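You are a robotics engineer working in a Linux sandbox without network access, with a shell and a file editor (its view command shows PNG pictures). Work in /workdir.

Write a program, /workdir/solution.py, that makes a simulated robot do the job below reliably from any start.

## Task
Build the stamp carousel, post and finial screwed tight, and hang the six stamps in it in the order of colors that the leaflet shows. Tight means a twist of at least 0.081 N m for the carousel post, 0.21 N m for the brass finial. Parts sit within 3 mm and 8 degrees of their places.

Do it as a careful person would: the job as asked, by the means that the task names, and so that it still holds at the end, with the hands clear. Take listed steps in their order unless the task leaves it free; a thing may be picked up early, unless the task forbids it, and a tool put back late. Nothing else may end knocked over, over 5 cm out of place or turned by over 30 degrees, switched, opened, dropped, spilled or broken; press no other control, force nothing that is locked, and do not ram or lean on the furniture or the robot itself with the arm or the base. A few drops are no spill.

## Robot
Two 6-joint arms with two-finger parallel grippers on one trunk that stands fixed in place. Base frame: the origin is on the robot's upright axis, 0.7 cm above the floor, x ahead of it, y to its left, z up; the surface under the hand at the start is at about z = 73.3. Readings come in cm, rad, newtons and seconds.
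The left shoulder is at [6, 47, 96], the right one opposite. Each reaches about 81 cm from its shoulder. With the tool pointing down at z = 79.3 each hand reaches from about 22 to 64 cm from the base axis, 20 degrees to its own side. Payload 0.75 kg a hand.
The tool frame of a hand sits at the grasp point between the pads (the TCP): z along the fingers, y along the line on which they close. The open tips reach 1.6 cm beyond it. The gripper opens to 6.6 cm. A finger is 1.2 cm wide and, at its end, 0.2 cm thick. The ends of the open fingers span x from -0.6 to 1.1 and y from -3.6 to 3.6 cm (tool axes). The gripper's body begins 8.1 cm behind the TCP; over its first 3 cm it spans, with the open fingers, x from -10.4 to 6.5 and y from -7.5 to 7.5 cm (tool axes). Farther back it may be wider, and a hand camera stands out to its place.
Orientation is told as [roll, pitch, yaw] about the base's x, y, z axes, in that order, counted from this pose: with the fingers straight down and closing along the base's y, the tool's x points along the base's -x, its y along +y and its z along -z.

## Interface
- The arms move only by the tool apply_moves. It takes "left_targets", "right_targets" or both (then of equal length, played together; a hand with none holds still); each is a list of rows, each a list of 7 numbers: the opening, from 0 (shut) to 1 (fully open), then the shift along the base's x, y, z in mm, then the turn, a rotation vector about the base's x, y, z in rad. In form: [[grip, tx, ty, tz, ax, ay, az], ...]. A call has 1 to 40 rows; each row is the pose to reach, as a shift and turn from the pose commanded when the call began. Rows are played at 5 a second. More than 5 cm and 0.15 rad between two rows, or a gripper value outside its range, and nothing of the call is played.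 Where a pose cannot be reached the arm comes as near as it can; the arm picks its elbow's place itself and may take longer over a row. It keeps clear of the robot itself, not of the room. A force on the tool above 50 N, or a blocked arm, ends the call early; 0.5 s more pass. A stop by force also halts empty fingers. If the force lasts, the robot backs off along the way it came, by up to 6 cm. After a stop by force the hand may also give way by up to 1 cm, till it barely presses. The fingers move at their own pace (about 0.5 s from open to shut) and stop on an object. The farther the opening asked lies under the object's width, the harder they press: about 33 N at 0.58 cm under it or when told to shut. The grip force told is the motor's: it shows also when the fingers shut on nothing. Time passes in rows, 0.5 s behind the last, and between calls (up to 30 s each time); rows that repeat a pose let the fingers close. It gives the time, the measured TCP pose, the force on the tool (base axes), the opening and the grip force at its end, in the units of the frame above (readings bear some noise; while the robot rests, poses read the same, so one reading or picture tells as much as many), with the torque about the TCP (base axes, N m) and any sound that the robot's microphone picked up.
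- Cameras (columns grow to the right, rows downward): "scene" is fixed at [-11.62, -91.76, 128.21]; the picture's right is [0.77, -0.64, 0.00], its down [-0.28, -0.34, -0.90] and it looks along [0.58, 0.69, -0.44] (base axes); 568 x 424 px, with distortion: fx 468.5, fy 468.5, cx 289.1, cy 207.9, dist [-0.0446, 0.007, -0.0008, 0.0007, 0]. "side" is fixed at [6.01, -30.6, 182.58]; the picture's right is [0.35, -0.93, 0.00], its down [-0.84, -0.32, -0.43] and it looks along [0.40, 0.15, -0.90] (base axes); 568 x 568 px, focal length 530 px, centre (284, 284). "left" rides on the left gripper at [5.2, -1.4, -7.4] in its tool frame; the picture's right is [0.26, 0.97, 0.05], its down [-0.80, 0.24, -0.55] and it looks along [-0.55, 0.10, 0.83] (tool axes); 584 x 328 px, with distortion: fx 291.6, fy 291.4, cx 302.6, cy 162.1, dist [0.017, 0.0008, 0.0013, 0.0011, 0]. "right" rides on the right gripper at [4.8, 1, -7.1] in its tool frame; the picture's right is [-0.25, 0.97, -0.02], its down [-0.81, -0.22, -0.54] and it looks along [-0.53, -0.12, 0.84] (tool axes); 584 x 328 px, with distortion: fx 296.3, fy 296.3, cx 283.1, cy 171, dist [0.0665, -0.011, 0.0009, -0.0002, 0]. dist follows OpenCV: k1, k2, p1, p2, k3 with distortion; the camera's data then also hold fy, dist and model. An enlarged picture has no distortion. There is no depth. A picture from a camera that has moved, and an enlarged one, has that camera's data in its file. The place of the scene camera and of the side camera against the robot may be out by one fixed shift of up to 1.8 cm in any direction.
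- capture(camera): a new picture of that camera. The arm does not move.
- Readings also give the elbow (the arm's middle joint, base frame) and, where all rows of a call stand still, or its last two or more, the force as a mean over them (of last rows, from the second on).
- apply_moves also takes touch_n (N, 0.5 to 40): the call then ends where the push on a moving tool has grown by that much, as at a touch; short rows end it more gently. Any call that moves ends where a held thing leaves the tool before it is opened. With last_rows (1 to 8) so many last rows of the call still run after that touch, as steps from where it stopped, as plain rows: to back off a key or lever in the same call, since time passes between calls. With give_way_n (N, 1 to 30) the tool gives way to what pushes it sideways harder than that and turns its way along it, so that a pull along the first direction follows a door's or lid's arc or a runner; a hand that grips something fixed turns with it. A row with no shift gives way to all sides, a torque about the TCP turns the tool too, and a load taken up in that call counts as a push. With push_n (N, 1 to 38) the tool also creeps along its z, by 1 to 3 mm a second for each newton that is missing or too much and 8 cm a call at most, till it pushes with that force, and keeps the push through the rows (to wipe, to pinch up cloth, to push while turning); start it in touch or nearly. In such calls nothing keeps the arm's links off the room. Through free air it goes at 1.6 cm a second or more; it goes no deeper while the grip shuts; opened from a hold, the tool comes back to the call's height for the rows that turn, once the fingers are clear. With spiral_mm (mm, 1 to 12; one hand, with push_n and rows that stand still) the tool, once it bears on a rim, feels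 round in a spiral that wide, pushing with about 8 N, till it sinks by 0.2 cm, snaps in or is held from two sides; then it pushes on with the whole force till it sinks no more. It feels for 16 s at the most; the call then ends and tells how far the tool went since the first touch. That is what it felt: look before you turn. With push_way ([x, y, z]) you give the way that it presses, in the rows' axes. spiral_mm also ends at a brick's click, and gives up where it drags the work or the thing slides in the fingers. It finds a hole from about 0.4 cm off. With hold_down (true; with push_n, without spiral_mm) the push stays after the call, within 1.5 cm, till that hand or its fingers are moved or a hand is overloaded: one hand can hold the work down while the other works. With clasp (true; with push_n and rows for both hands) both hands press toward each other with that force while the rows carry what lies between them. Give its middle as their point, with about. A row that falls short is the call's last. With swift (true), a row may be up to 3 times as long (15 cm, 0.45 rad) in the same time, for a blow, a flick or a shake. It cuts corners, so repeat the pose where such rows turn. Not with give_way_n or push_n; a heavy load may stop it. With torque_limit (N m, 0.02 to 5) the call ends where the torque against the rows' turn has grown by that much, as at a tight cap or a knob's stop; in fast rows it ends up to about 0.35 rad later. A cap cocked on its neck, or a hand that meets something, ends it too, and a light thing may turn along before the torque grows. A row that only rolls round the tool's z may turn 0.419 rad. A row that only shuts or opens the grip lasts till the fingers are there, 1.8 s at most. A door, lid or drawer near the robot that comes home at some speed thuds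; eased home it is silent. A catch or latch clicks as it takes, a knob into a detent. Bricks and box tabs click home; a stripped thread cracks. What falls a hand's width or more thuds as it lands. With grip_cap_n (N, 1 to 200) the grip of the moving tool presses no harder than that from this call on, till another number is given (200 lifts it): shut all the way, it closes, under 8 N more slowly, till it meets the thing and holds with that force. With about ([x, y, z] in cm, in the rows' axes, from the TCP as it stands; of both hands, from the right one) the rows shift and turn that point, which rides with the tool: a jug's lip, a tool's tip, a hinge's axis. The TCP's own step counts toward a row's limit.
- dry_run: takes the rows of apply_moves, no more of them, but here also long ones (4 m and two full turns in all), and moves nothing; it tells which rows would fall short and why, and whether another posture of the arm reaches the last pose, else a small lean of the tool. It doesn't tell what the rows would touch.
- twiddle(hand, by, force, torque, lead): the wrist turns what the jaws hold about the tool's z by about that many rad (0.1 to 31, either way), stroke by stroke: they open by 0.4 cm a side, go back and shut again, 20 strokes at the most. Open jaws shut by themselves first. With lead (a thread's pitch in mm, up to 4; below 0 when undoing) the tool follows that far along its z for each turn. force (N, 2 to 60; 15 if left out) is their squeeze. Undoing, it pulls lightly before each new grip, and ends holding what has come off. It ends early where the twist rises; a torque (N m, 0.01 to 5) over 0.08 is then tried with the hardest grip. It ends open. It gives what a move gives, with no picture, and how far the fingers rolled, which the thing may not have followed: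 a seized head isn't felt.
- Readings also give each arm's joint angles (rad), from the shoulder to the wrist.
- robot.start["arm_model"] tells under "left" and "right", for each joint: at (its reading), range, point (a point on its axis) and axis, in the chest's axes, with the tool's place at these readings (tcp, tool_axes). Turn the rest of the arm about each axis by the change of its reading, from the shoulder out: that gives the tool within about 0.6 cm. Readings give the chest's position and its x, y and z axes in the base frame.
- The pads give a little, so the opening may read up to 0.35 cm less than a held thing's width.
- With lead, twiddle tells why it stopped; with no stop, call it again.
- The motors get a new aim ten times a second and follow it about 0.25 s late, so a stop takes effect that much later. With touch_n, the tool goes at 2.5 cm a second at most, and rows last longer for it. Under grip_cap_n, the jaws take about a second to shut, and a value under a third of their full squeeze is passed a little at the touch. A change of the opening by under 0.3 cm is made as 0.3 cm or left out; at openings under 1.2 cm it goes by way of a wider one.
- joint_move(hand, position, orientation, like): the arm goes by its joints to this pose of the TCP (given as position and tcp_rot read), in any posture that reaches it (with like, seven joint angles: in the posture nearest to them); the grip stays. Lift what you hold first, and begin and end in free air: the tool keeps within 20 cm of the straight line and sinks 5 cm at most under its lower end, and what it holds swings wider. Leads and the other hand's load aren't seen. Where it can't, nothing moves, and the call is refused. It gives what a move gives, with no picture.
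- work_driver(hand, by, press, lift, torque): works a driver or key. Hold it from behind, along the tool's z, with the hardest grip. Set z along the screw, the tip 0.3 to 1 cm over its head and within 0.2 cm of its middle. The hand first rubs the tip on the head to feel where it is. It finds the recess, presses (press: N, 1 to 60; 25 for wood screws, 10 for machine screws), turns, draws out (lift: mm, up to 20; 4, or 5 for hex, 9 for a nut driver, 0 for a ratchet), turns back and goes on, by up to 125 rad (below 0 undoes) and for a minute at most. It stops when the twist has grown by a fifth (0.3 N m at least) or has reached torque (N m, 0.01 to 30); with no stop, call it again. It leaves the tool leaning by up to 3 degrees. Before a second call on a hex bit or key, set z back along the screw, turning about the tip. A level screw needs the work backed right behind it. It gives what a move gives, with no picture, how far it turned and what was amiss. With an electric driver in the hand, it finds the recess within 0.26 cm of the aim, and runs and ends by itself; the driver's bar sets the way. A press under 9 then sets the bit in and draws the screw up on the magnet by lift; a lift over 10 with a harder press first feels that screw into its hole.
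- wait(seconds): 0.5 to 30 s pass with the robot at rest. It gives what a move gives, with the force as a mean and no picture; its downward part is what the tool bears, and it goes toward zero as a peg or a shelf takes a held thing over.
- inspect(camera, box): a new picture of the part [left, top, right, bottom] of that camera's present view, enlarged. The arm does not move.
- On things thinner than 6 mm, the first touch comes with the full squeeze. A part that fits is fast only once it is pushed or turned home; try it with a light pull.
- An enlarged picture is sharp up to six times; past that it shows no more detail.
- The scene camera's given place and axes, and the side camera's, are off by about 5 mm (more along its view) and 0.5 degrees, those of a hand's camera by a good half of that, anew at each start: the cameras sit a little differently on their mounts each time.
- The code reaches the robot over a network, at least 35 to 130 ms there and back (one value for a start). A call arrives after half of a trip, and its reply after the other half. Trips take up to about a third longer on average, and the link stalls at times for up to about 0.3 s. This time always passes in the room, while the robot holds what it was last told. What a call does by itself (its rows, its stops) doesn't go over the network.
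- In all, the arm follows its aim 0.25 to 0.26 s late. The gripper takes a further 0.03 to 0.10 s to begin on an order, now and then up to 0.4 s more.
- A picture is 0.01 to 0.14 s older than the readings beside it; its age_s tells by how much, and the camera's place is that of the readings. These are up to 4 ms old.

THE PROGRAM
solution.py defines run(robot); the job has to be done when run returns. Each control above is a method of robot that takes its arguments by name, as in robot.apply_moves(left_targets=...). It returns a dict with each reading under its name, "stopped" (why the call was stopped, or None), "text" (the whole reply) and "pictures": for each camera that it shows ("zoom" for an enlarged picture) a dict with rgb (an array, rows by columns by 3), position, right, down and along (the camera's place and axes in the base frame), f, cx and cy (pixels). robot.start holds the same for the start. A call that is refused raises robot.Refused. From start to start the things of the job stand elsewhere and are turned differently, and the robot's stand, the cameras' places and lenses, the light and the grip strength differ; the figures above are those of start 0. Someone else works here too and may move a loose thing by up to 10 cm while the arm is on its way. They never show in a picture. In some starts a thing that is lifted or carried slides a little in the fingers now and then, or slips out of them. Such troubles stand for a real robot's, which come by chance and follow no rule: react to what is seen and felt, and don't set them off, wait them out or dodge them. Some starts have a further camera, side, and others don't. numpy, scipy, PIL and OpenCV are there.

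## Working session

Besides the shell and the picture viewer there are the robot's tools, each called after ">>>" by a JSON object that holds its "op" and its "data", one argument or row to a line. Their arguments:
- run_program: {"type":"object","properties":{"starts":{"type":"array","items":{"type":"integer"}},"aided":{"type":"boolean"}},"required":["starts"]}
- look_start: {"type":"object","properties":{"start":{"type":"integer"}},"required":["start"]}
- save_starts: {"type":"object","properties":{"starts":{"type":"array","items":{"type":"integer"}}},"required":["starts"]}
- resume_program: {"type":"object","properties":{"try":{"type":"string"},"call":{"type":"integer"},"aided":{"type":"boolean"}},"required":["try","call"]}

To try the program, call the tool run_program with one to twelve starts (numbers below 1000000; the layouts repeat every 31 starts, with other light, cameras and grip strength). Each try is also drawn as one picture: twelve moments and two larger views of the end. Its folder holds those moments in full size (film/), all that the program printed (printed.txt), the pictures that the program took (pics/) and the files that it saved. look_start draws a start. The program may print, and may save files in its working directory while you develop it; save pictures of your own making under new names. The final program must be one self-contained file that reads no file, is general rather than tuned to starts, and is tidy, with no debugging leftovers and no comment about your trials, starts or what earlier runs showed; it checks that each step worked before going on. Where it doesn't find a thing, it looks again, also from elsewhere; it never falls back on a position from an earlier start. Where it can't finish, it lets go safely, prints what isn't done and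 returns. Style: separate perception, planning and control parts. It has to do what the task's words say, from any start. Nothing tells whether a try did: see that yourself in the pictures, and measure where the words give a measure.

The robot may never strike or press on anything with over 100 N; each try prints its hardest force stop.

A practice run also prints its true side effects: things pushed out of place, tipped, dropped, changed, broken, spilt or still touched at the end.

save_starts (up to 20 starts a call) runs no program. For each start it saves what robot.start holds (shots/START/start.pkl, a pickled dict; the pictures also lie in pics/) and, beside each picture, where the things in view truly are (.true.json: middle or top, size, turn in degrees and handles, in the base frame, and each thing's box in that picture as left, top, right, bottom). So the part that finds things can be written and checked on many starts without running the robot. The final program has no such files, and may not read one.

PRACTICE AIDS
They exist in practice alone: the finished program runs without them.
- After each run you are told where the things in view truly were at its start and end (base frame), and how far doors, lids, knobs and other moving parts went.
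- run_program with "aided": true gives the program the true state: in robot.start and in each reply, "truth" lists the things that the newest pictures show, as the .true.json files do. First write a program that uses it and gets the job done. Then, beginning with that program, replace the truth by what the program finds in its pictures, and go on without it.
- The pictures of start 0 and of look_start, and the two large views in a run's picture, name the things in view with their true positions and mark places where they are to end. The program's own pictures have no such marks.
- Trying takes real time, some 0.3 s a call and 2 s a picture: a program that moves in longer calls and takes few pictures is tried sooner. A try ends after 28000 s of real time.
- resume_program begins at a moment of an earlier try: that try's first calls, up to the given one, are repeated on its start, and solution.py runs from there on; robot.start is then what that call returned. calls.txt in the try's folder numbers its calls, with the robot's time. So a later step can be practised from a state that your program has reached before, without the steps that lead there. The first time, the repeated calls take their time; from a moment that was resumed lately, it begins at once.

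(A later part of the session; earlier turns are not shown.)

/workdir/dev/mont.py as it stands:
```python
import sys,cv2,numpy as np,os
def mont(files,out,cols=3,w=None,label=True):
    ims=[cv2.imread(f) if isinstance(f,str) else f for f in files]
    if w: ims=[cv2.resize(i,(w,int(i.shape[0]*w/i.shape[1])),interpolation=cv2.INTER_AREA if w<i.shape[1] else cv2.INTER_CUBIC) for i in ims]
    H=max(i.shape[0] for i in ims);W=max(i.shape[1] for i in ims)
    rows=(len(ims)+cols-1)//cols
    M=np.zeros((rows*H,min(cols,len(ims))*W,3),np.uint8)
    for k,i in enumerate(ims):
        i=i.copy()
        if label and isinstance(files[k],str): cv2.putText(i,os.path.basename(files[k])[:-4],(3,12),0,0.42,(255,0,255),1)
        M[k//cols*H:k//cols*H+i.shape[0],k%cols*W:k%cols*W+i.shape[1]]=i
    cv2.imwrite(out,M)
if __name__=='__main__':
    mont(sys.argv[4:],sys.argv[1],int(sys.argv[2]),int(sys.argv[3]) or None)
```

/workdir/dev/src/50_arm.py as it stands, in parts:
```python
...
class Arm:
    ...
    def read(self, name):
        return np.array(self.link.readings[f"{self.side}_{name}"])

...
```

```bash
cd /workdir; cut -c1-170 runs/007_start4/log.txt | awk 'NR<12 || NR>24'
```

```text
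[1] go left None err [  0.     0.65 -10.25   0.     9.61   0.01] [0.  0.  2.8]
[2] go left None err [-19.71 -14.23   3.99  21.46   4.88 -25.32] [-2.9  1.6  2.4]
[3] go right None err [-0.77 -4.91  9.5   3.24 -7.14 -1.33] [-0.6 -0.3 -0.6]
[4] go right None err [-14.02   4.14 -22.5   13.16  18.43 -16.48] [ 1.7 -1.3  5.7]
[5] go left None err [ -0.84   9.88  -0.87 -38.24  -7.63  36.42] [ 3.87  1.22 -4.6 ]
[7] go left None err [ -4.95  -4.08   4.28  34.35   2.86 -29.81] [-2.39  1.28 -1.75]
[9] go left None err [  7.66  47.14 -65.05 -23.97  33.28  22.33] [ 4.26 -4.54 -7.14]
[11] go left None err [-15.53  22.04 -54.23  31.79  59.91 -11.56] [-0.42  2.52  4.46]
[13] go left None err [  2.88   3.45  -7.84   9.33   4.28 -25.29] [-2.27 -1.67 -0.8 ]
[15] go left None err [ -7.99  -9.41  -5.25  25.88  12.68 -27.18] [-1.3   3.9   2.59]
[17] go left None err [ 7.38 -2.98 -1.36 -5.84 12.99  5.74] [0.05 0.45 1.89]
[44] go right None err [-12.83  -0.99 -12.54 -29.87  20.33  52.24] [ 1.46 -1.24  3.55]
[46] go right None err [-14.36   1.86  -4.24  14.2   12.52 -28.72] [-1.3 -1.4  0.4]
[46] cal 0.10470035866405104 [66.24 -5.62 85.76] 59.680534439304935
[46]     [ 0.34  0.56 -0.44  0.07 -0.64  3.02] [-0.95 -1.1   1.61] [0.27 0.05 0.04]
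[46]     [-0.27  0.38 -0.1  -0.19  0.31  2.03] [ 0.98 -2.95  8.31] [0.06 0.09 0.05]
[46] skip carousel foot 0 1.5 [ 0.75  1.13  0.2   0.05  2.21 -0.28] 91.28754050706928
[47] go right None err [-0.99  2.39 -4.56  0.89 -0.92 -0.68] [ 1.3  -0.02  0.89]
[48] go right None err [ 1.5  10.23  8.79 -8.99  7.02  9.39] [-1.53 -3.99 -7.7 ]
[51] go right None err [  1.17   6.03 -10.26  -4.89  -3.74  -1.52] [2.13 2.55 0.39]
[52] go right None err [  0.68  29.39 -47.12  17.19  59.82   9.12] [-2.08  3.56  0.06]
[55] go right None err [-2.62 12.43 -5.64  1.05  8.75 -9.44] [ 0.27 -1.03 -4.28]
[56] go right None err [  6.42  -8.09  -9.86 -44.55  23.09  39.68] [ 1.79 -3.64  4.89]
[59] go right None err [ 2.79 -1.3  11.52 -1.79  0.11  3.01] [-2.95 -1.71 -3.45]
[60] go right None err [ 8.23  6.    7.18  4.36 -8.04  7.71] [-1.08  4.1  -4.5 ]
[63] go right None err [ -0.64  11.12 -22.03   4.    14.81   4.56] [2.51 0.73 1.5 ]
[64] go right None err [  3.16  -3.39  -5.2  -15.71  16.45   6.82] [-0.34 -2.08  2.8 ]
[67] go right None err [ 4.83 11.87  3.47 -4.06 -4.5  10.86] [-0.35  0.98 -5.07]
[68] go right None err [ -4.19   8.94 -25.41  10.65  46.62  -2.23] [-0.54  1.37  4.21]
[71] go right None err [ 0.95  4.7   7.77 -4.84  5.62 -1.21] [-3.52  0.29 -3.85]
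[72] go right None err [  9.43   6.58 -11.54 -31.28  11.12  26.12] [ 1.47 -2.03  1.33]
[75] go right None err [ 11.77   3.3    6.39 -11.49  -1.93  23.8 ] [-1.5   0.87 -2.95]
[76] go right None err [-3.82 -1.32  3.61  0.24 -0.74 -3.78] [-0.18 -1.36 -0.42]
[79] go right None err [ 0.58 10.86 -8.58  1.23  6.09 -1.28] [ 1.16  1.11 -0.89]
[80] go right None err [  2.8   10.88 -13.97 -10.92  16.92   3.38] [ 1.77 -0.05  1.5 ]
[83] go right None err [  1.91   1.6   11.38  -4.47 -10.05   5.26] [-0.09 -0.67 -3.68]
[84] go right None err [  3.9    5.99 -19.35   5.75  30.28   6.39] [-0.7   2.25  4.39]
[87] go right None err [-2.27  0.68 10.63 -0.52  0.25 -9.53] [-2.44 -0.83 -3.27]
[88] go right None err [ 13.6   19.31 -18.77 -21.14  10.03  20.98] [ 2.9  -0.63  3.15]
[91] go right None err [  9.57 -11.58  15.68  -3.57  -9.89   8.55] [-1.55 -0.1  -3.3 ]
[92] go right None err [ -1.42  11.53 -10.06   2.8   14.46   4.05] [ 0.18  0.19 -0.34]
[95] go right None err [ 2.38  4.92  4.8  -0.89 -7.74 -0.34] [-0.03  0.55 -3.07]
[96] go right None err [  3.37  -2.01  -9.52 -11.33  23.09   5.37] [ 0.13 -1.78  3.18]
[99] go right None err [ 4.53 -0.42 10.21 -4.65 -2.85 13.1 ] [-1.97 -1.21 -2.74]
[100] go right None err [ 13.27  15.1  -27.54   1.35  38.31  17.77] [1.58 3.76 3.88]
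[103] go right None err [ -7.8    5.09   6.4    3.73  -1.7  -14.24] [-1.44 -0.9  -2.87]
[104] go right None err [ 25.48  15.25 -12.59 -28.82   6.92  39.07] [ 1.57 -0.99  1.67]
[107] go right None err [ 0.62 -3.09 12.9  -5.38 -3.54  0.2 ] [-2.33 -1.05 -3.34]
[108] go left None err [-0.93 -2.05  0.39 -0.18  3.69  1.84] [-1.02  0.39  0.31]
[109] go left None err [-2.76 26.81 -4.25  8.06 -2.12 -1.25] [  0.96  -0.67 -11.76]
[112] go left None err [  3.93  23.77 -40.38  -3.45  22.58  -4.59] [ 1.52 -1.93 -0.69]
[113] go left None err [-12.06   1.73 -11.89  19.03  30.57 -11.17] [-1.81  1.27  3.49]
[116] go left None err [ 0.12 -1.6   5.84  1.4  -4.2  -1.18] [-0.7  -0.19 -1.02]
[117] go left None err [  2.42  -3.04 -31.85 -11.01  46.54  -1.45] [ 1.13  1.14 10.43]
[120] go left None err [  4.6   -2.92  10.57  -3.39 -10.31   9.51] [-1.3  -0.69 -1.81]
[121] go left None err [-11.58  -3.08 -18.09  19.43  34.9  -18.9 ] [-0.8   0.6   5.26]
[123] skip green office stamp 0 1.5 [ 0.77  1.06  0.2   0.07  2.25 -0.19] 94.39858845556338
[124] go left None err [-3.51 -4.1  10.79  2.38 -8.41 -7.11] [-0.86  1.22 -1.99]
[125] go left None err [ -1.16  19.86 -12.7    6.1   14.43   7.28] [ 0.09 -0.96 -4.84]
[128] go left None err [ -0.72   8.44  -3.65   4.73   2.08 -12.37] [ 0.36 -0.9  -2.46]
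[129] go left None err [  3.41  18.94 -41.21 -12.6   57.15   4.35] [1.32 0.61 3.45]
[132] go left None err [ 3.72 -2.05  3.75  1.   -3.16  0.62] [-1.74 -0.78 -0.24]
[133] go left None err [ -6.79   1.77 -14.64  20.4   26.62 -17.58] [-1.04 -0.49  3.01]
[136] go left None err [-2.15 -2.77  4.8  -1.91 -8.21 -0.41] [ 0.4   0.93 -0.52]
[137] go right None err [-7.53  8.73  6.18  7.63  2.36 -3.7 ] [ 0.47 -2.77 -6.45]
[138] go right None err [  4.04 -10.03   5.16  49.47   0.21 -54.13] [-1.39  2.68  4.28]
[143] go right None err [-6.06 12.79  1.62 -9.52  4.43  7.5 ] [ 1.87 -3.38 -7.35]
[144] go right None err [ 13.32   3.21  -9.3  -20.15  15.3   11.59] [-2.    1.03  1.31]
[145] go left None err [ -5.16   6.79  -7.12 -10.82   4.76  16.45] [ 2.36 -0.3  -0.37]
[151] go right None err [  2.76   4.1  -11.43  -2.07   9.62   7.67] [0.08 1.33 1.48]
[152] go left None err [ -0.45  -3.17   3.33  11.77   2.3  -14.02] [-1.08  0.32  0.28]
[158] go right None err [-10.62   3.8   -8.73  21.18  25.33  -9.98] [-1.46 -2.48  0.91]
[159] go left None err [ 3.16  2.3   5.01 -5.74 -3.63  4.67] [-0.76  0.24 -3.24]
[165] go right None err [  5.7    2.4   -7.72 -17.24   6.84  -4.53] [ 0.99 -0.08  1.2 ]
[166] go left None err [ 2.14 -1.6  -2.72  7.11  1.11 -5.78] [-0.83 -0.99  2.2 ]
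[171] <run_path>
```

```bash
cd /workdir/dev && cat > util.py <<'E'
import sys,pickle,glob,os,types,time
src=''.join(open(f).read() for f in sorted(glob.glob('/workdir/dev/src/*.py')))
open('/workdir/dev/_sol.py','w').write(src) if (not os.path.exists('/workdir/dev/_sol.py') or open('/workdir/dev/_sol.py').read()!=src) else None
sys.path.insert(0,'/workdir/dev')
import _sol
from _sol import *
from mont import mont
np.set_printoptions(precision=2,suppress=True,linewidth=200)
class U(pickle.Unpickler):
    def find_class(s,m,n): return getattr(_sol,n) if m.startswith('<') else super().find_class(m,n)
def load(f): return U(open(f,'rb')).load()
def bgr(v): return cv2.cvtColor(v.rgb,cv2.COLOR_RGB2BGR)
E
python3 - <<'E'
from util import *
T,o=load('../runs/007_start4/geo.pkl')
f=lambda v:cv2.rotate(bgr(v),cv2.ROTATE_180)
mont([f(v) for g in o['grip'] for v in g[2:]],'../view/a.png',3)
print({k:len(v) for k,v in o.items()},[g[1] for g in o['grip']])
mont([f(v) for v in o['carousel foot'][-2:]+o['carousel foot'][1:2]+o['stamp holder disc'][1:4:2]+o['carousel post'][3:4]+o['brass finial'][7:8]+o['green office stamp'][-1:]+o['blue office stamp'][3:4]],'../view/b.png',3)
E
```

```text
{'carousel foot': 9, 'stamp holder disc': 8, 'carousel post': 8, 'brass finial': 8, 'blue office stamp': 8, 'green office stamp': 8, 'grip': 4} [6.6, 2.01, 2.01, 2.01]
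```

View /workdir/view/a.png

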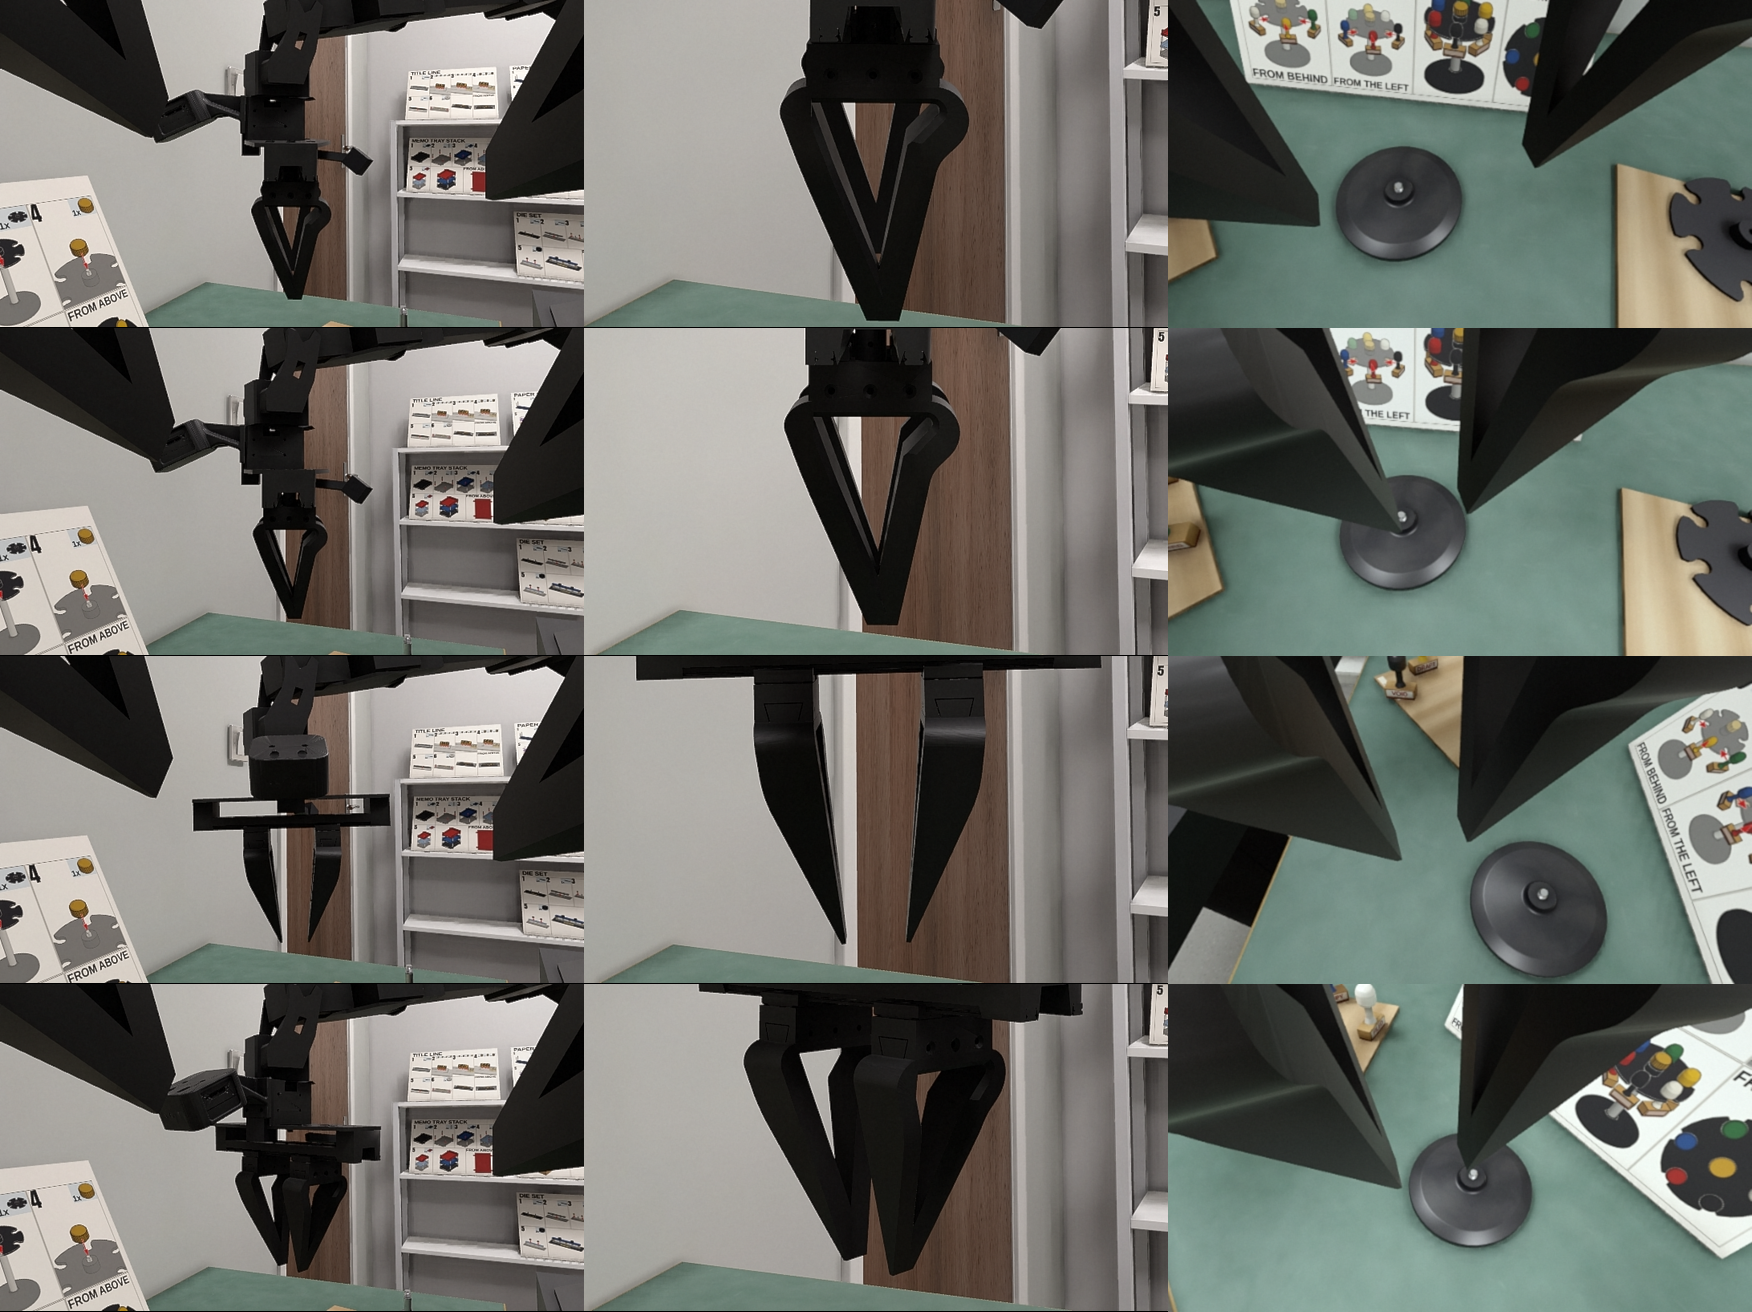

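View /workdir/view/b.png

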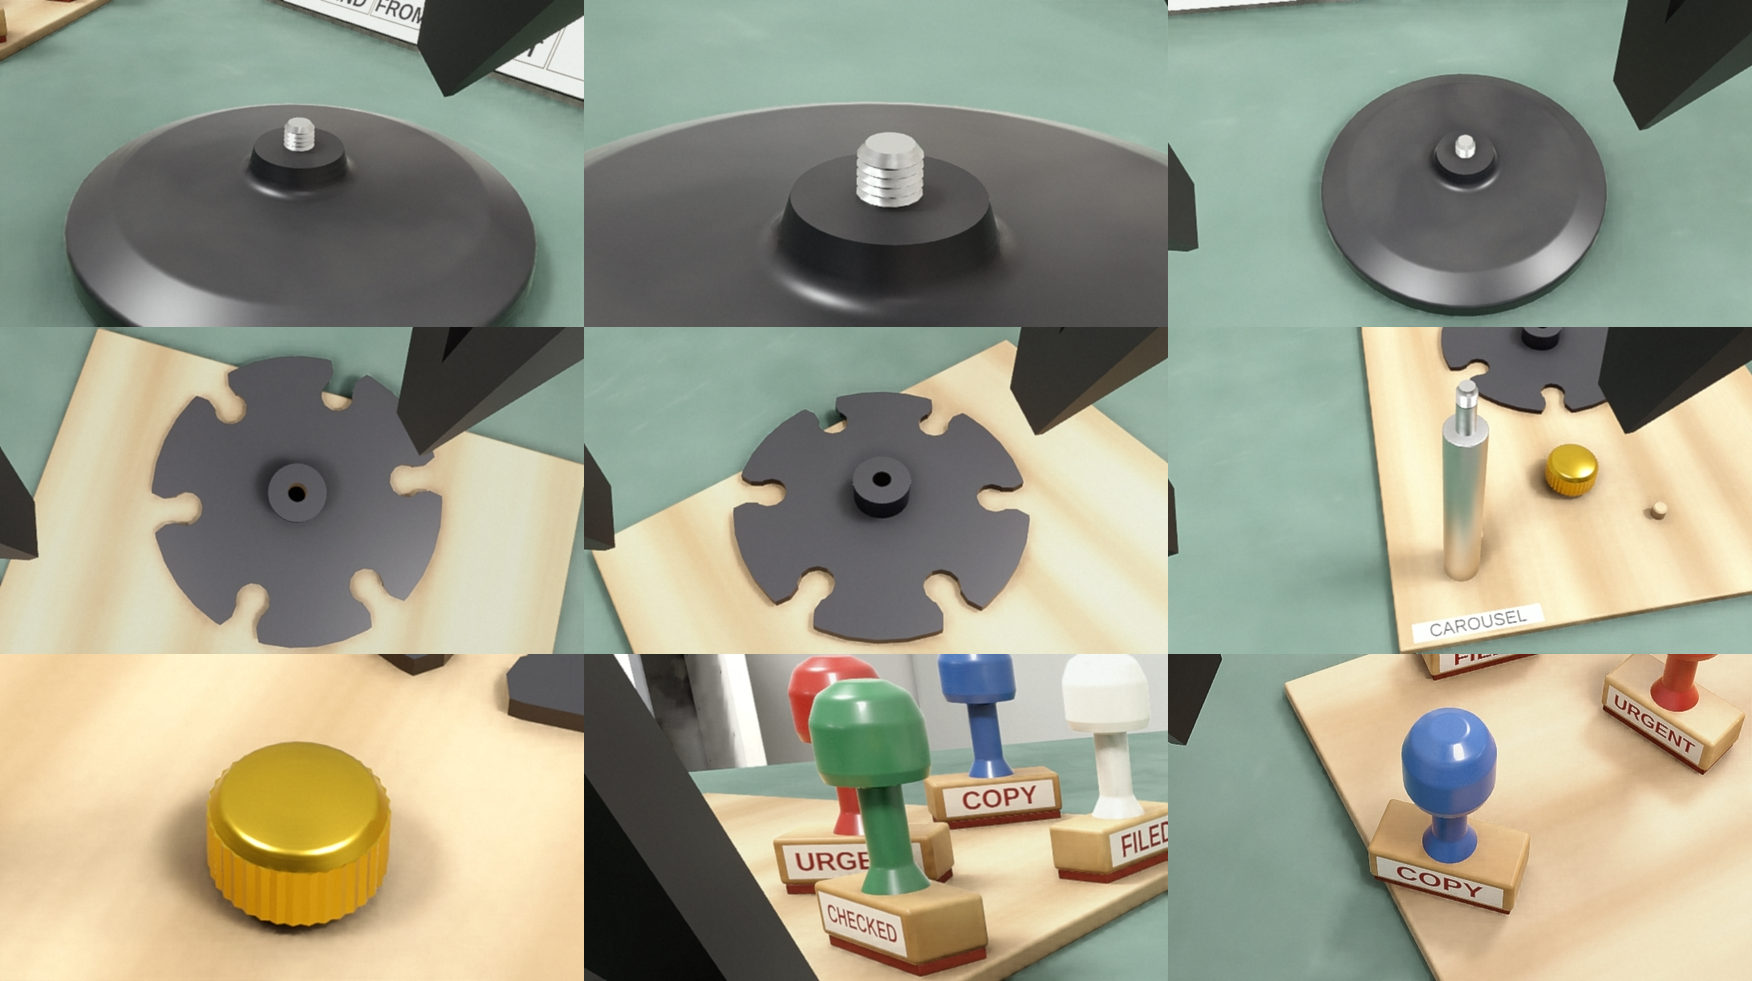

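```bash
cd /workdir; ls; ls dev dev/src runs; wc -l dev/src/*.py dev/*.py; cat dev/src/00_head.py dev/src/10_geom.py
```

```text
__pycache__
dev
pics
runs
shots
solution.py
start0
view
dev:
_sol.py
base0.py
build.sh
fitk.py
fitk2.py
fric.py
h_log.py
leafpose.py
mont.py
s2.py
src
summ.py
t_cal.py
tmpl.py
util.py
x_geo.py
x_settle.py

dev/src:
00_head.py
10_geom.py
20_views.py
50_arm.py

runs:
003_start3
004_start16
004_start19
004_start4
004_start7
005_start16
005_start19
005_start4
005_start6
005_start7
005_start8
006_start4
006_start7
007_start4
   24 dev/src/00_head.py
  171 dev/src/10_geom.py
  193 dev/src/20_views.py
  137 dev/src/50_arm.py
  525 dev/_sol.py
   55 dev/base0.py
   30 dev/fitk.py
   27 dev/fitk2.py
   33 dev/fric.py
   25 dev/h_log.py
   54 dev/leafpose.py
   14 dev/mont.py
   15 dev/s2.py
   15 dev/summ.py
   11 dev/t_cal.py
    4 dev/tmpl.py
   12 dev/util.py
   52 dev/x_geo.py
   30 dev/x_settle.py
 1427 total
"""Builds the stamp carousel and hangs the six stamps in the leaflet's order of colours.

The file has five parts: geometry, perception, planning, control and the job itself.
Lengths are in cm, angles in rad, poses are 4 x 4 matrices in the base frame.
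"""
import itertools

import cv2
import numpy as np
from scipy.optimize import least_squares, linear_sum_assignment
from scipy.spatial import ConvexHull
from scipy.spatial.transform import Rotation

SIDES = ("left", "right")
OUTWARD = {"left": 1.0, "right": -1.0}
COLOURS = ("red", "yellow", "green", "blue", "white", "black")
UP = np.array([0.0, 0.0, 1.0])
FULL_OPENING = 6.6


class Trouble(Exception):
    """A step did not work out."""


# ======================================================================================
# Geometry
# ======================================================================================

def norm(vector):
    return np.linalg.norm(vector, axis=-1)


def unit(vector):
    vector = np.asarray(vector, float)
    return vector / np.maximum(norm(vector), 1e-12)[..., None]


def wrap(angle, period=2 * np.pi):
    return (angle + period / 2) % period - period / 2


def heading(angle):
    """The level unit vector at this azimuth."""
    return np.array([np.cos(angle), np.sin(angle), 0.0])


def azimuth(vector):
    return np.arctan2(vector[1], vector[0])


def rotation(vector):
    return cv2.Rodrigues(np.asarray(vector, float))[0]


def rotation_vector(matrix):
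    return Rotation.from_matrix(matrix[..., :3, :3]).as_rotvec()


def make_pose(position=(0, 0, 0), axes=np.eye(3)):
    pose = np.eye(4)
    pose[:3, :3] = axes[:3, :3]
    pose[:3, 3] = position
    return pose


def inverse(pose):
    return make_pose(-pose[:3, 3] @ pose[:3, :3], pose[:3, :3].T)


def place(pose, points):
    """Points of the pose's own frame, in the frame that the pose is given in."""
    return np.asarray(points, float) @ pose[:3, :3].T + pose[:3, 3]


def shifted(pose, shift):
    return make_pose(pose[:3, 3] + shift, pose)


def turned(pose, vector, about=None):
    """The pose after a turn by a rotation vector about a point (its own origin if none)."""
    about = pose[:3, 3] if about is None else about
    turn = rotation(vector)
    return make_pose(about + turn @ (pose[:3, 3] - about), turn @ pose[:3, :3])


def turn_onto(direction, goal):
    """The rotation vector of the least turn that lays one direction on another."""
    cross = np.cross(direction, goal)
    return unit(cross) * np.arctan2(norm(cross), np.dot(direction, goal))


def lean(pose, direction=UP):
    """The angle between a pose's z axis and a direction."""
    return np.arccos(np.clip(pose[:3, 2] @ direction, -1, 1))


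def upright(position, yaw=0.0):
    return make_pose(position, rotation(UP * yaw))


def tool_axes(yaw, tilt=0.0, roll=0.0):
    """Tool axes: fingers down, then raised by tilt toward the azimuth yaw, then rolled about themselves."""
    return rotation(UP * yaw) @ rotation([0, np.pi - tilt, 0]) @ rotation(UP * roll)


def between(start, goal, shares):
    """Poses on the straight way from start to goal."""
    shares = np.asarray(shares, float)[:, None]
    poses = np.tile(np.eye(4), (len(shares), 1, 1))
    turn = rotation_vector(goal[:3, :3] @ start[:3, :3].T)
    poses[:, :3, :3] = Rotation.from_rotvec(shares * turn).as_matrix() @ start[:3, :3]
    poses[:, :3, 3] = start[:3, 3] + shares * (goal[:3, 3] - start[:3, 3])
    return poses


def axis_turns(axis, angles):
    """Rotation matrices about the y (1) or z (2) axis for an array of angles."""
    angles = np.asarray(angles, float)
    i, j = (axis + 1) % 3, (axis + 2) % 3
    matrices = np.zeros(angles.shape + (3, 3))
    matrices[..., axis, axis] = 1
    matrices[..., i, i] = matrices[..., j, j] = np.cos(angles)
    matrices[..., j, i] = np.sin(angles)
    matrices[..., i, j] = -matrices[..., j, i]
    return matrices


class Kinematics:
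    """One arm: waist, shoulder, elbow and a roll-pitch-roll wrist. Works on arrays of postures, too."""

    JOINTS = [0, 1, 3, 4, 5, 6]

    def __init__(self, model, chest):
        points = np.array(model["point"]) + chest
        self.limits = np.array(model["range"])[self.JOINTS]
        self.mirror = np.sign(model["axis"][0][2])
        self.shoulder = points[1]
        upper = points[3] - points[1]
        self.upper_arm = norm(upper)
        self.crook = np.arctan2(upper @ heading(self.mirror * model["at"][0]), upper[2]) - model["at"][1]
        self.forearm = norm(points[5] - points[3])
        self.hand = norm(np.array(model["tcp"]) + chest - points[5])

    def _forearm_axes(self, q):
        return axis_turns(2, self.mirror * q[..., 0]) @ axis_turns(1, q[..., 1] + q[..., 2])

    def elbow_and_wrist(self, q):
        upper = axis_turns(2, self.mirror * q[..., 0]) @ axis_turns(1, q[..., 1] + self.crook)
        elbow = self.shoulder + self.upper_arm * upper[..., 2]
        return elbow, elbow + self.forearm * self._forearm_axes(q)[..., 2]

    def forward(self, q):
        q = np.asarray(q, float)
        pose = np.zeros(q.shape[:-1] + (4, 4))
        pose[..., :3, :3] = (self._forearm_axes(q) @ axis_turns(2, self.mirror * q[..., 3])
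                             @ axis_turns(1, q[..., 4]) @ axis_turns(2, self.mirror * q[..., 5]))
        pose[..., :3, 3] = self.elbow_and_wrist(q)[1] + self.hand * pose[..., :3, 2]
        pose[..., 3, 3] = 1
        return pose

    def solve(self, pose, near=np.zeros(6)):
        """Joint angles for a tool pose, elbow up, with the forearm's roll nearest to that of `near`."""
        wrist = pose[..., :3, 3] - self.hand * pose[..., :3, 2] - self.shoulder
        a, b, reach = self.upper_arm, self.forearm, norm(wrist)
        bend = np.arccos(np.clip((reach ** 2 - a * a - b * b) / (2 * a * b), -1, 1))
        q = np.zeros(pose.shape[:-2] + (6,))
        q[..., 0] = self.mirror * np.arctan2(wrist[..., 1], wrist[..., 0])
        q[..., 1] = np.arccos(wrist[..., 2] / reach) - np.arctan2(b * np.sin(bend), a + b * np.cos(bend)) - self.crook
        q[..., 2] = bend + self.crook
        rest = np.swapaxes(self._forearm_axes(q), -1, -2) @ pose[..., :3, :3]
        q[..., 3] = self.mirror * np.arctan2(rest[..., 1, 2], rest[..., 0, 2])
        q[..., 4] = np.arccos(np.clip(rest[..., 2, 2], -1, 1))
        q[..., 5] = self.mirror * np.arctan2(rest[..., 2, 1], -rest[..., 2, 0])
        flipped = wrap(q * [1, 1, 1, 1, -1, 1] + [0, 0, 0, np.pi, 0, np.pi])
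        return np.where((abs(flipped[..., 3] - near[3]) < abs(q[..., 3] - near[3]))[..., None], flipped, q)

    def follow(self, poses, start):
        """Postures along a chain of poses, each the nearest to the one before."""
        postures = [start]
        for pose in poses:
            postures.append(self.solve(pose, postures[-1]))
        return np.array(postures[1:])

    def slack(self, q):
        """How far a posture is from the joints' ends and from a stretched arm; negative if it is no good."""
        room = np.minimum(q - self.limits[:, 0], self.limits[:, 1] - q).min(axis=-1)
        return np.minimum(room - 0.12, q[..., 2] - self.crook - 0.42)

    def jacobian(self, q, point):
        """Shift of a point of the tool's frame, and turn of the tool, for a small turn of each joint."""
        here, moved = self.forward(q), self.forward(q + 1e-5 * np.eye(6))
        shift = moved[:, :3, :3] @ point + moved[:, :3, 3] - place(here, point)
        return np.hstack([shift, rotation_vector(moved[:, :3, :3] @ here[:3, :3].T)]).T / 1e-5
```

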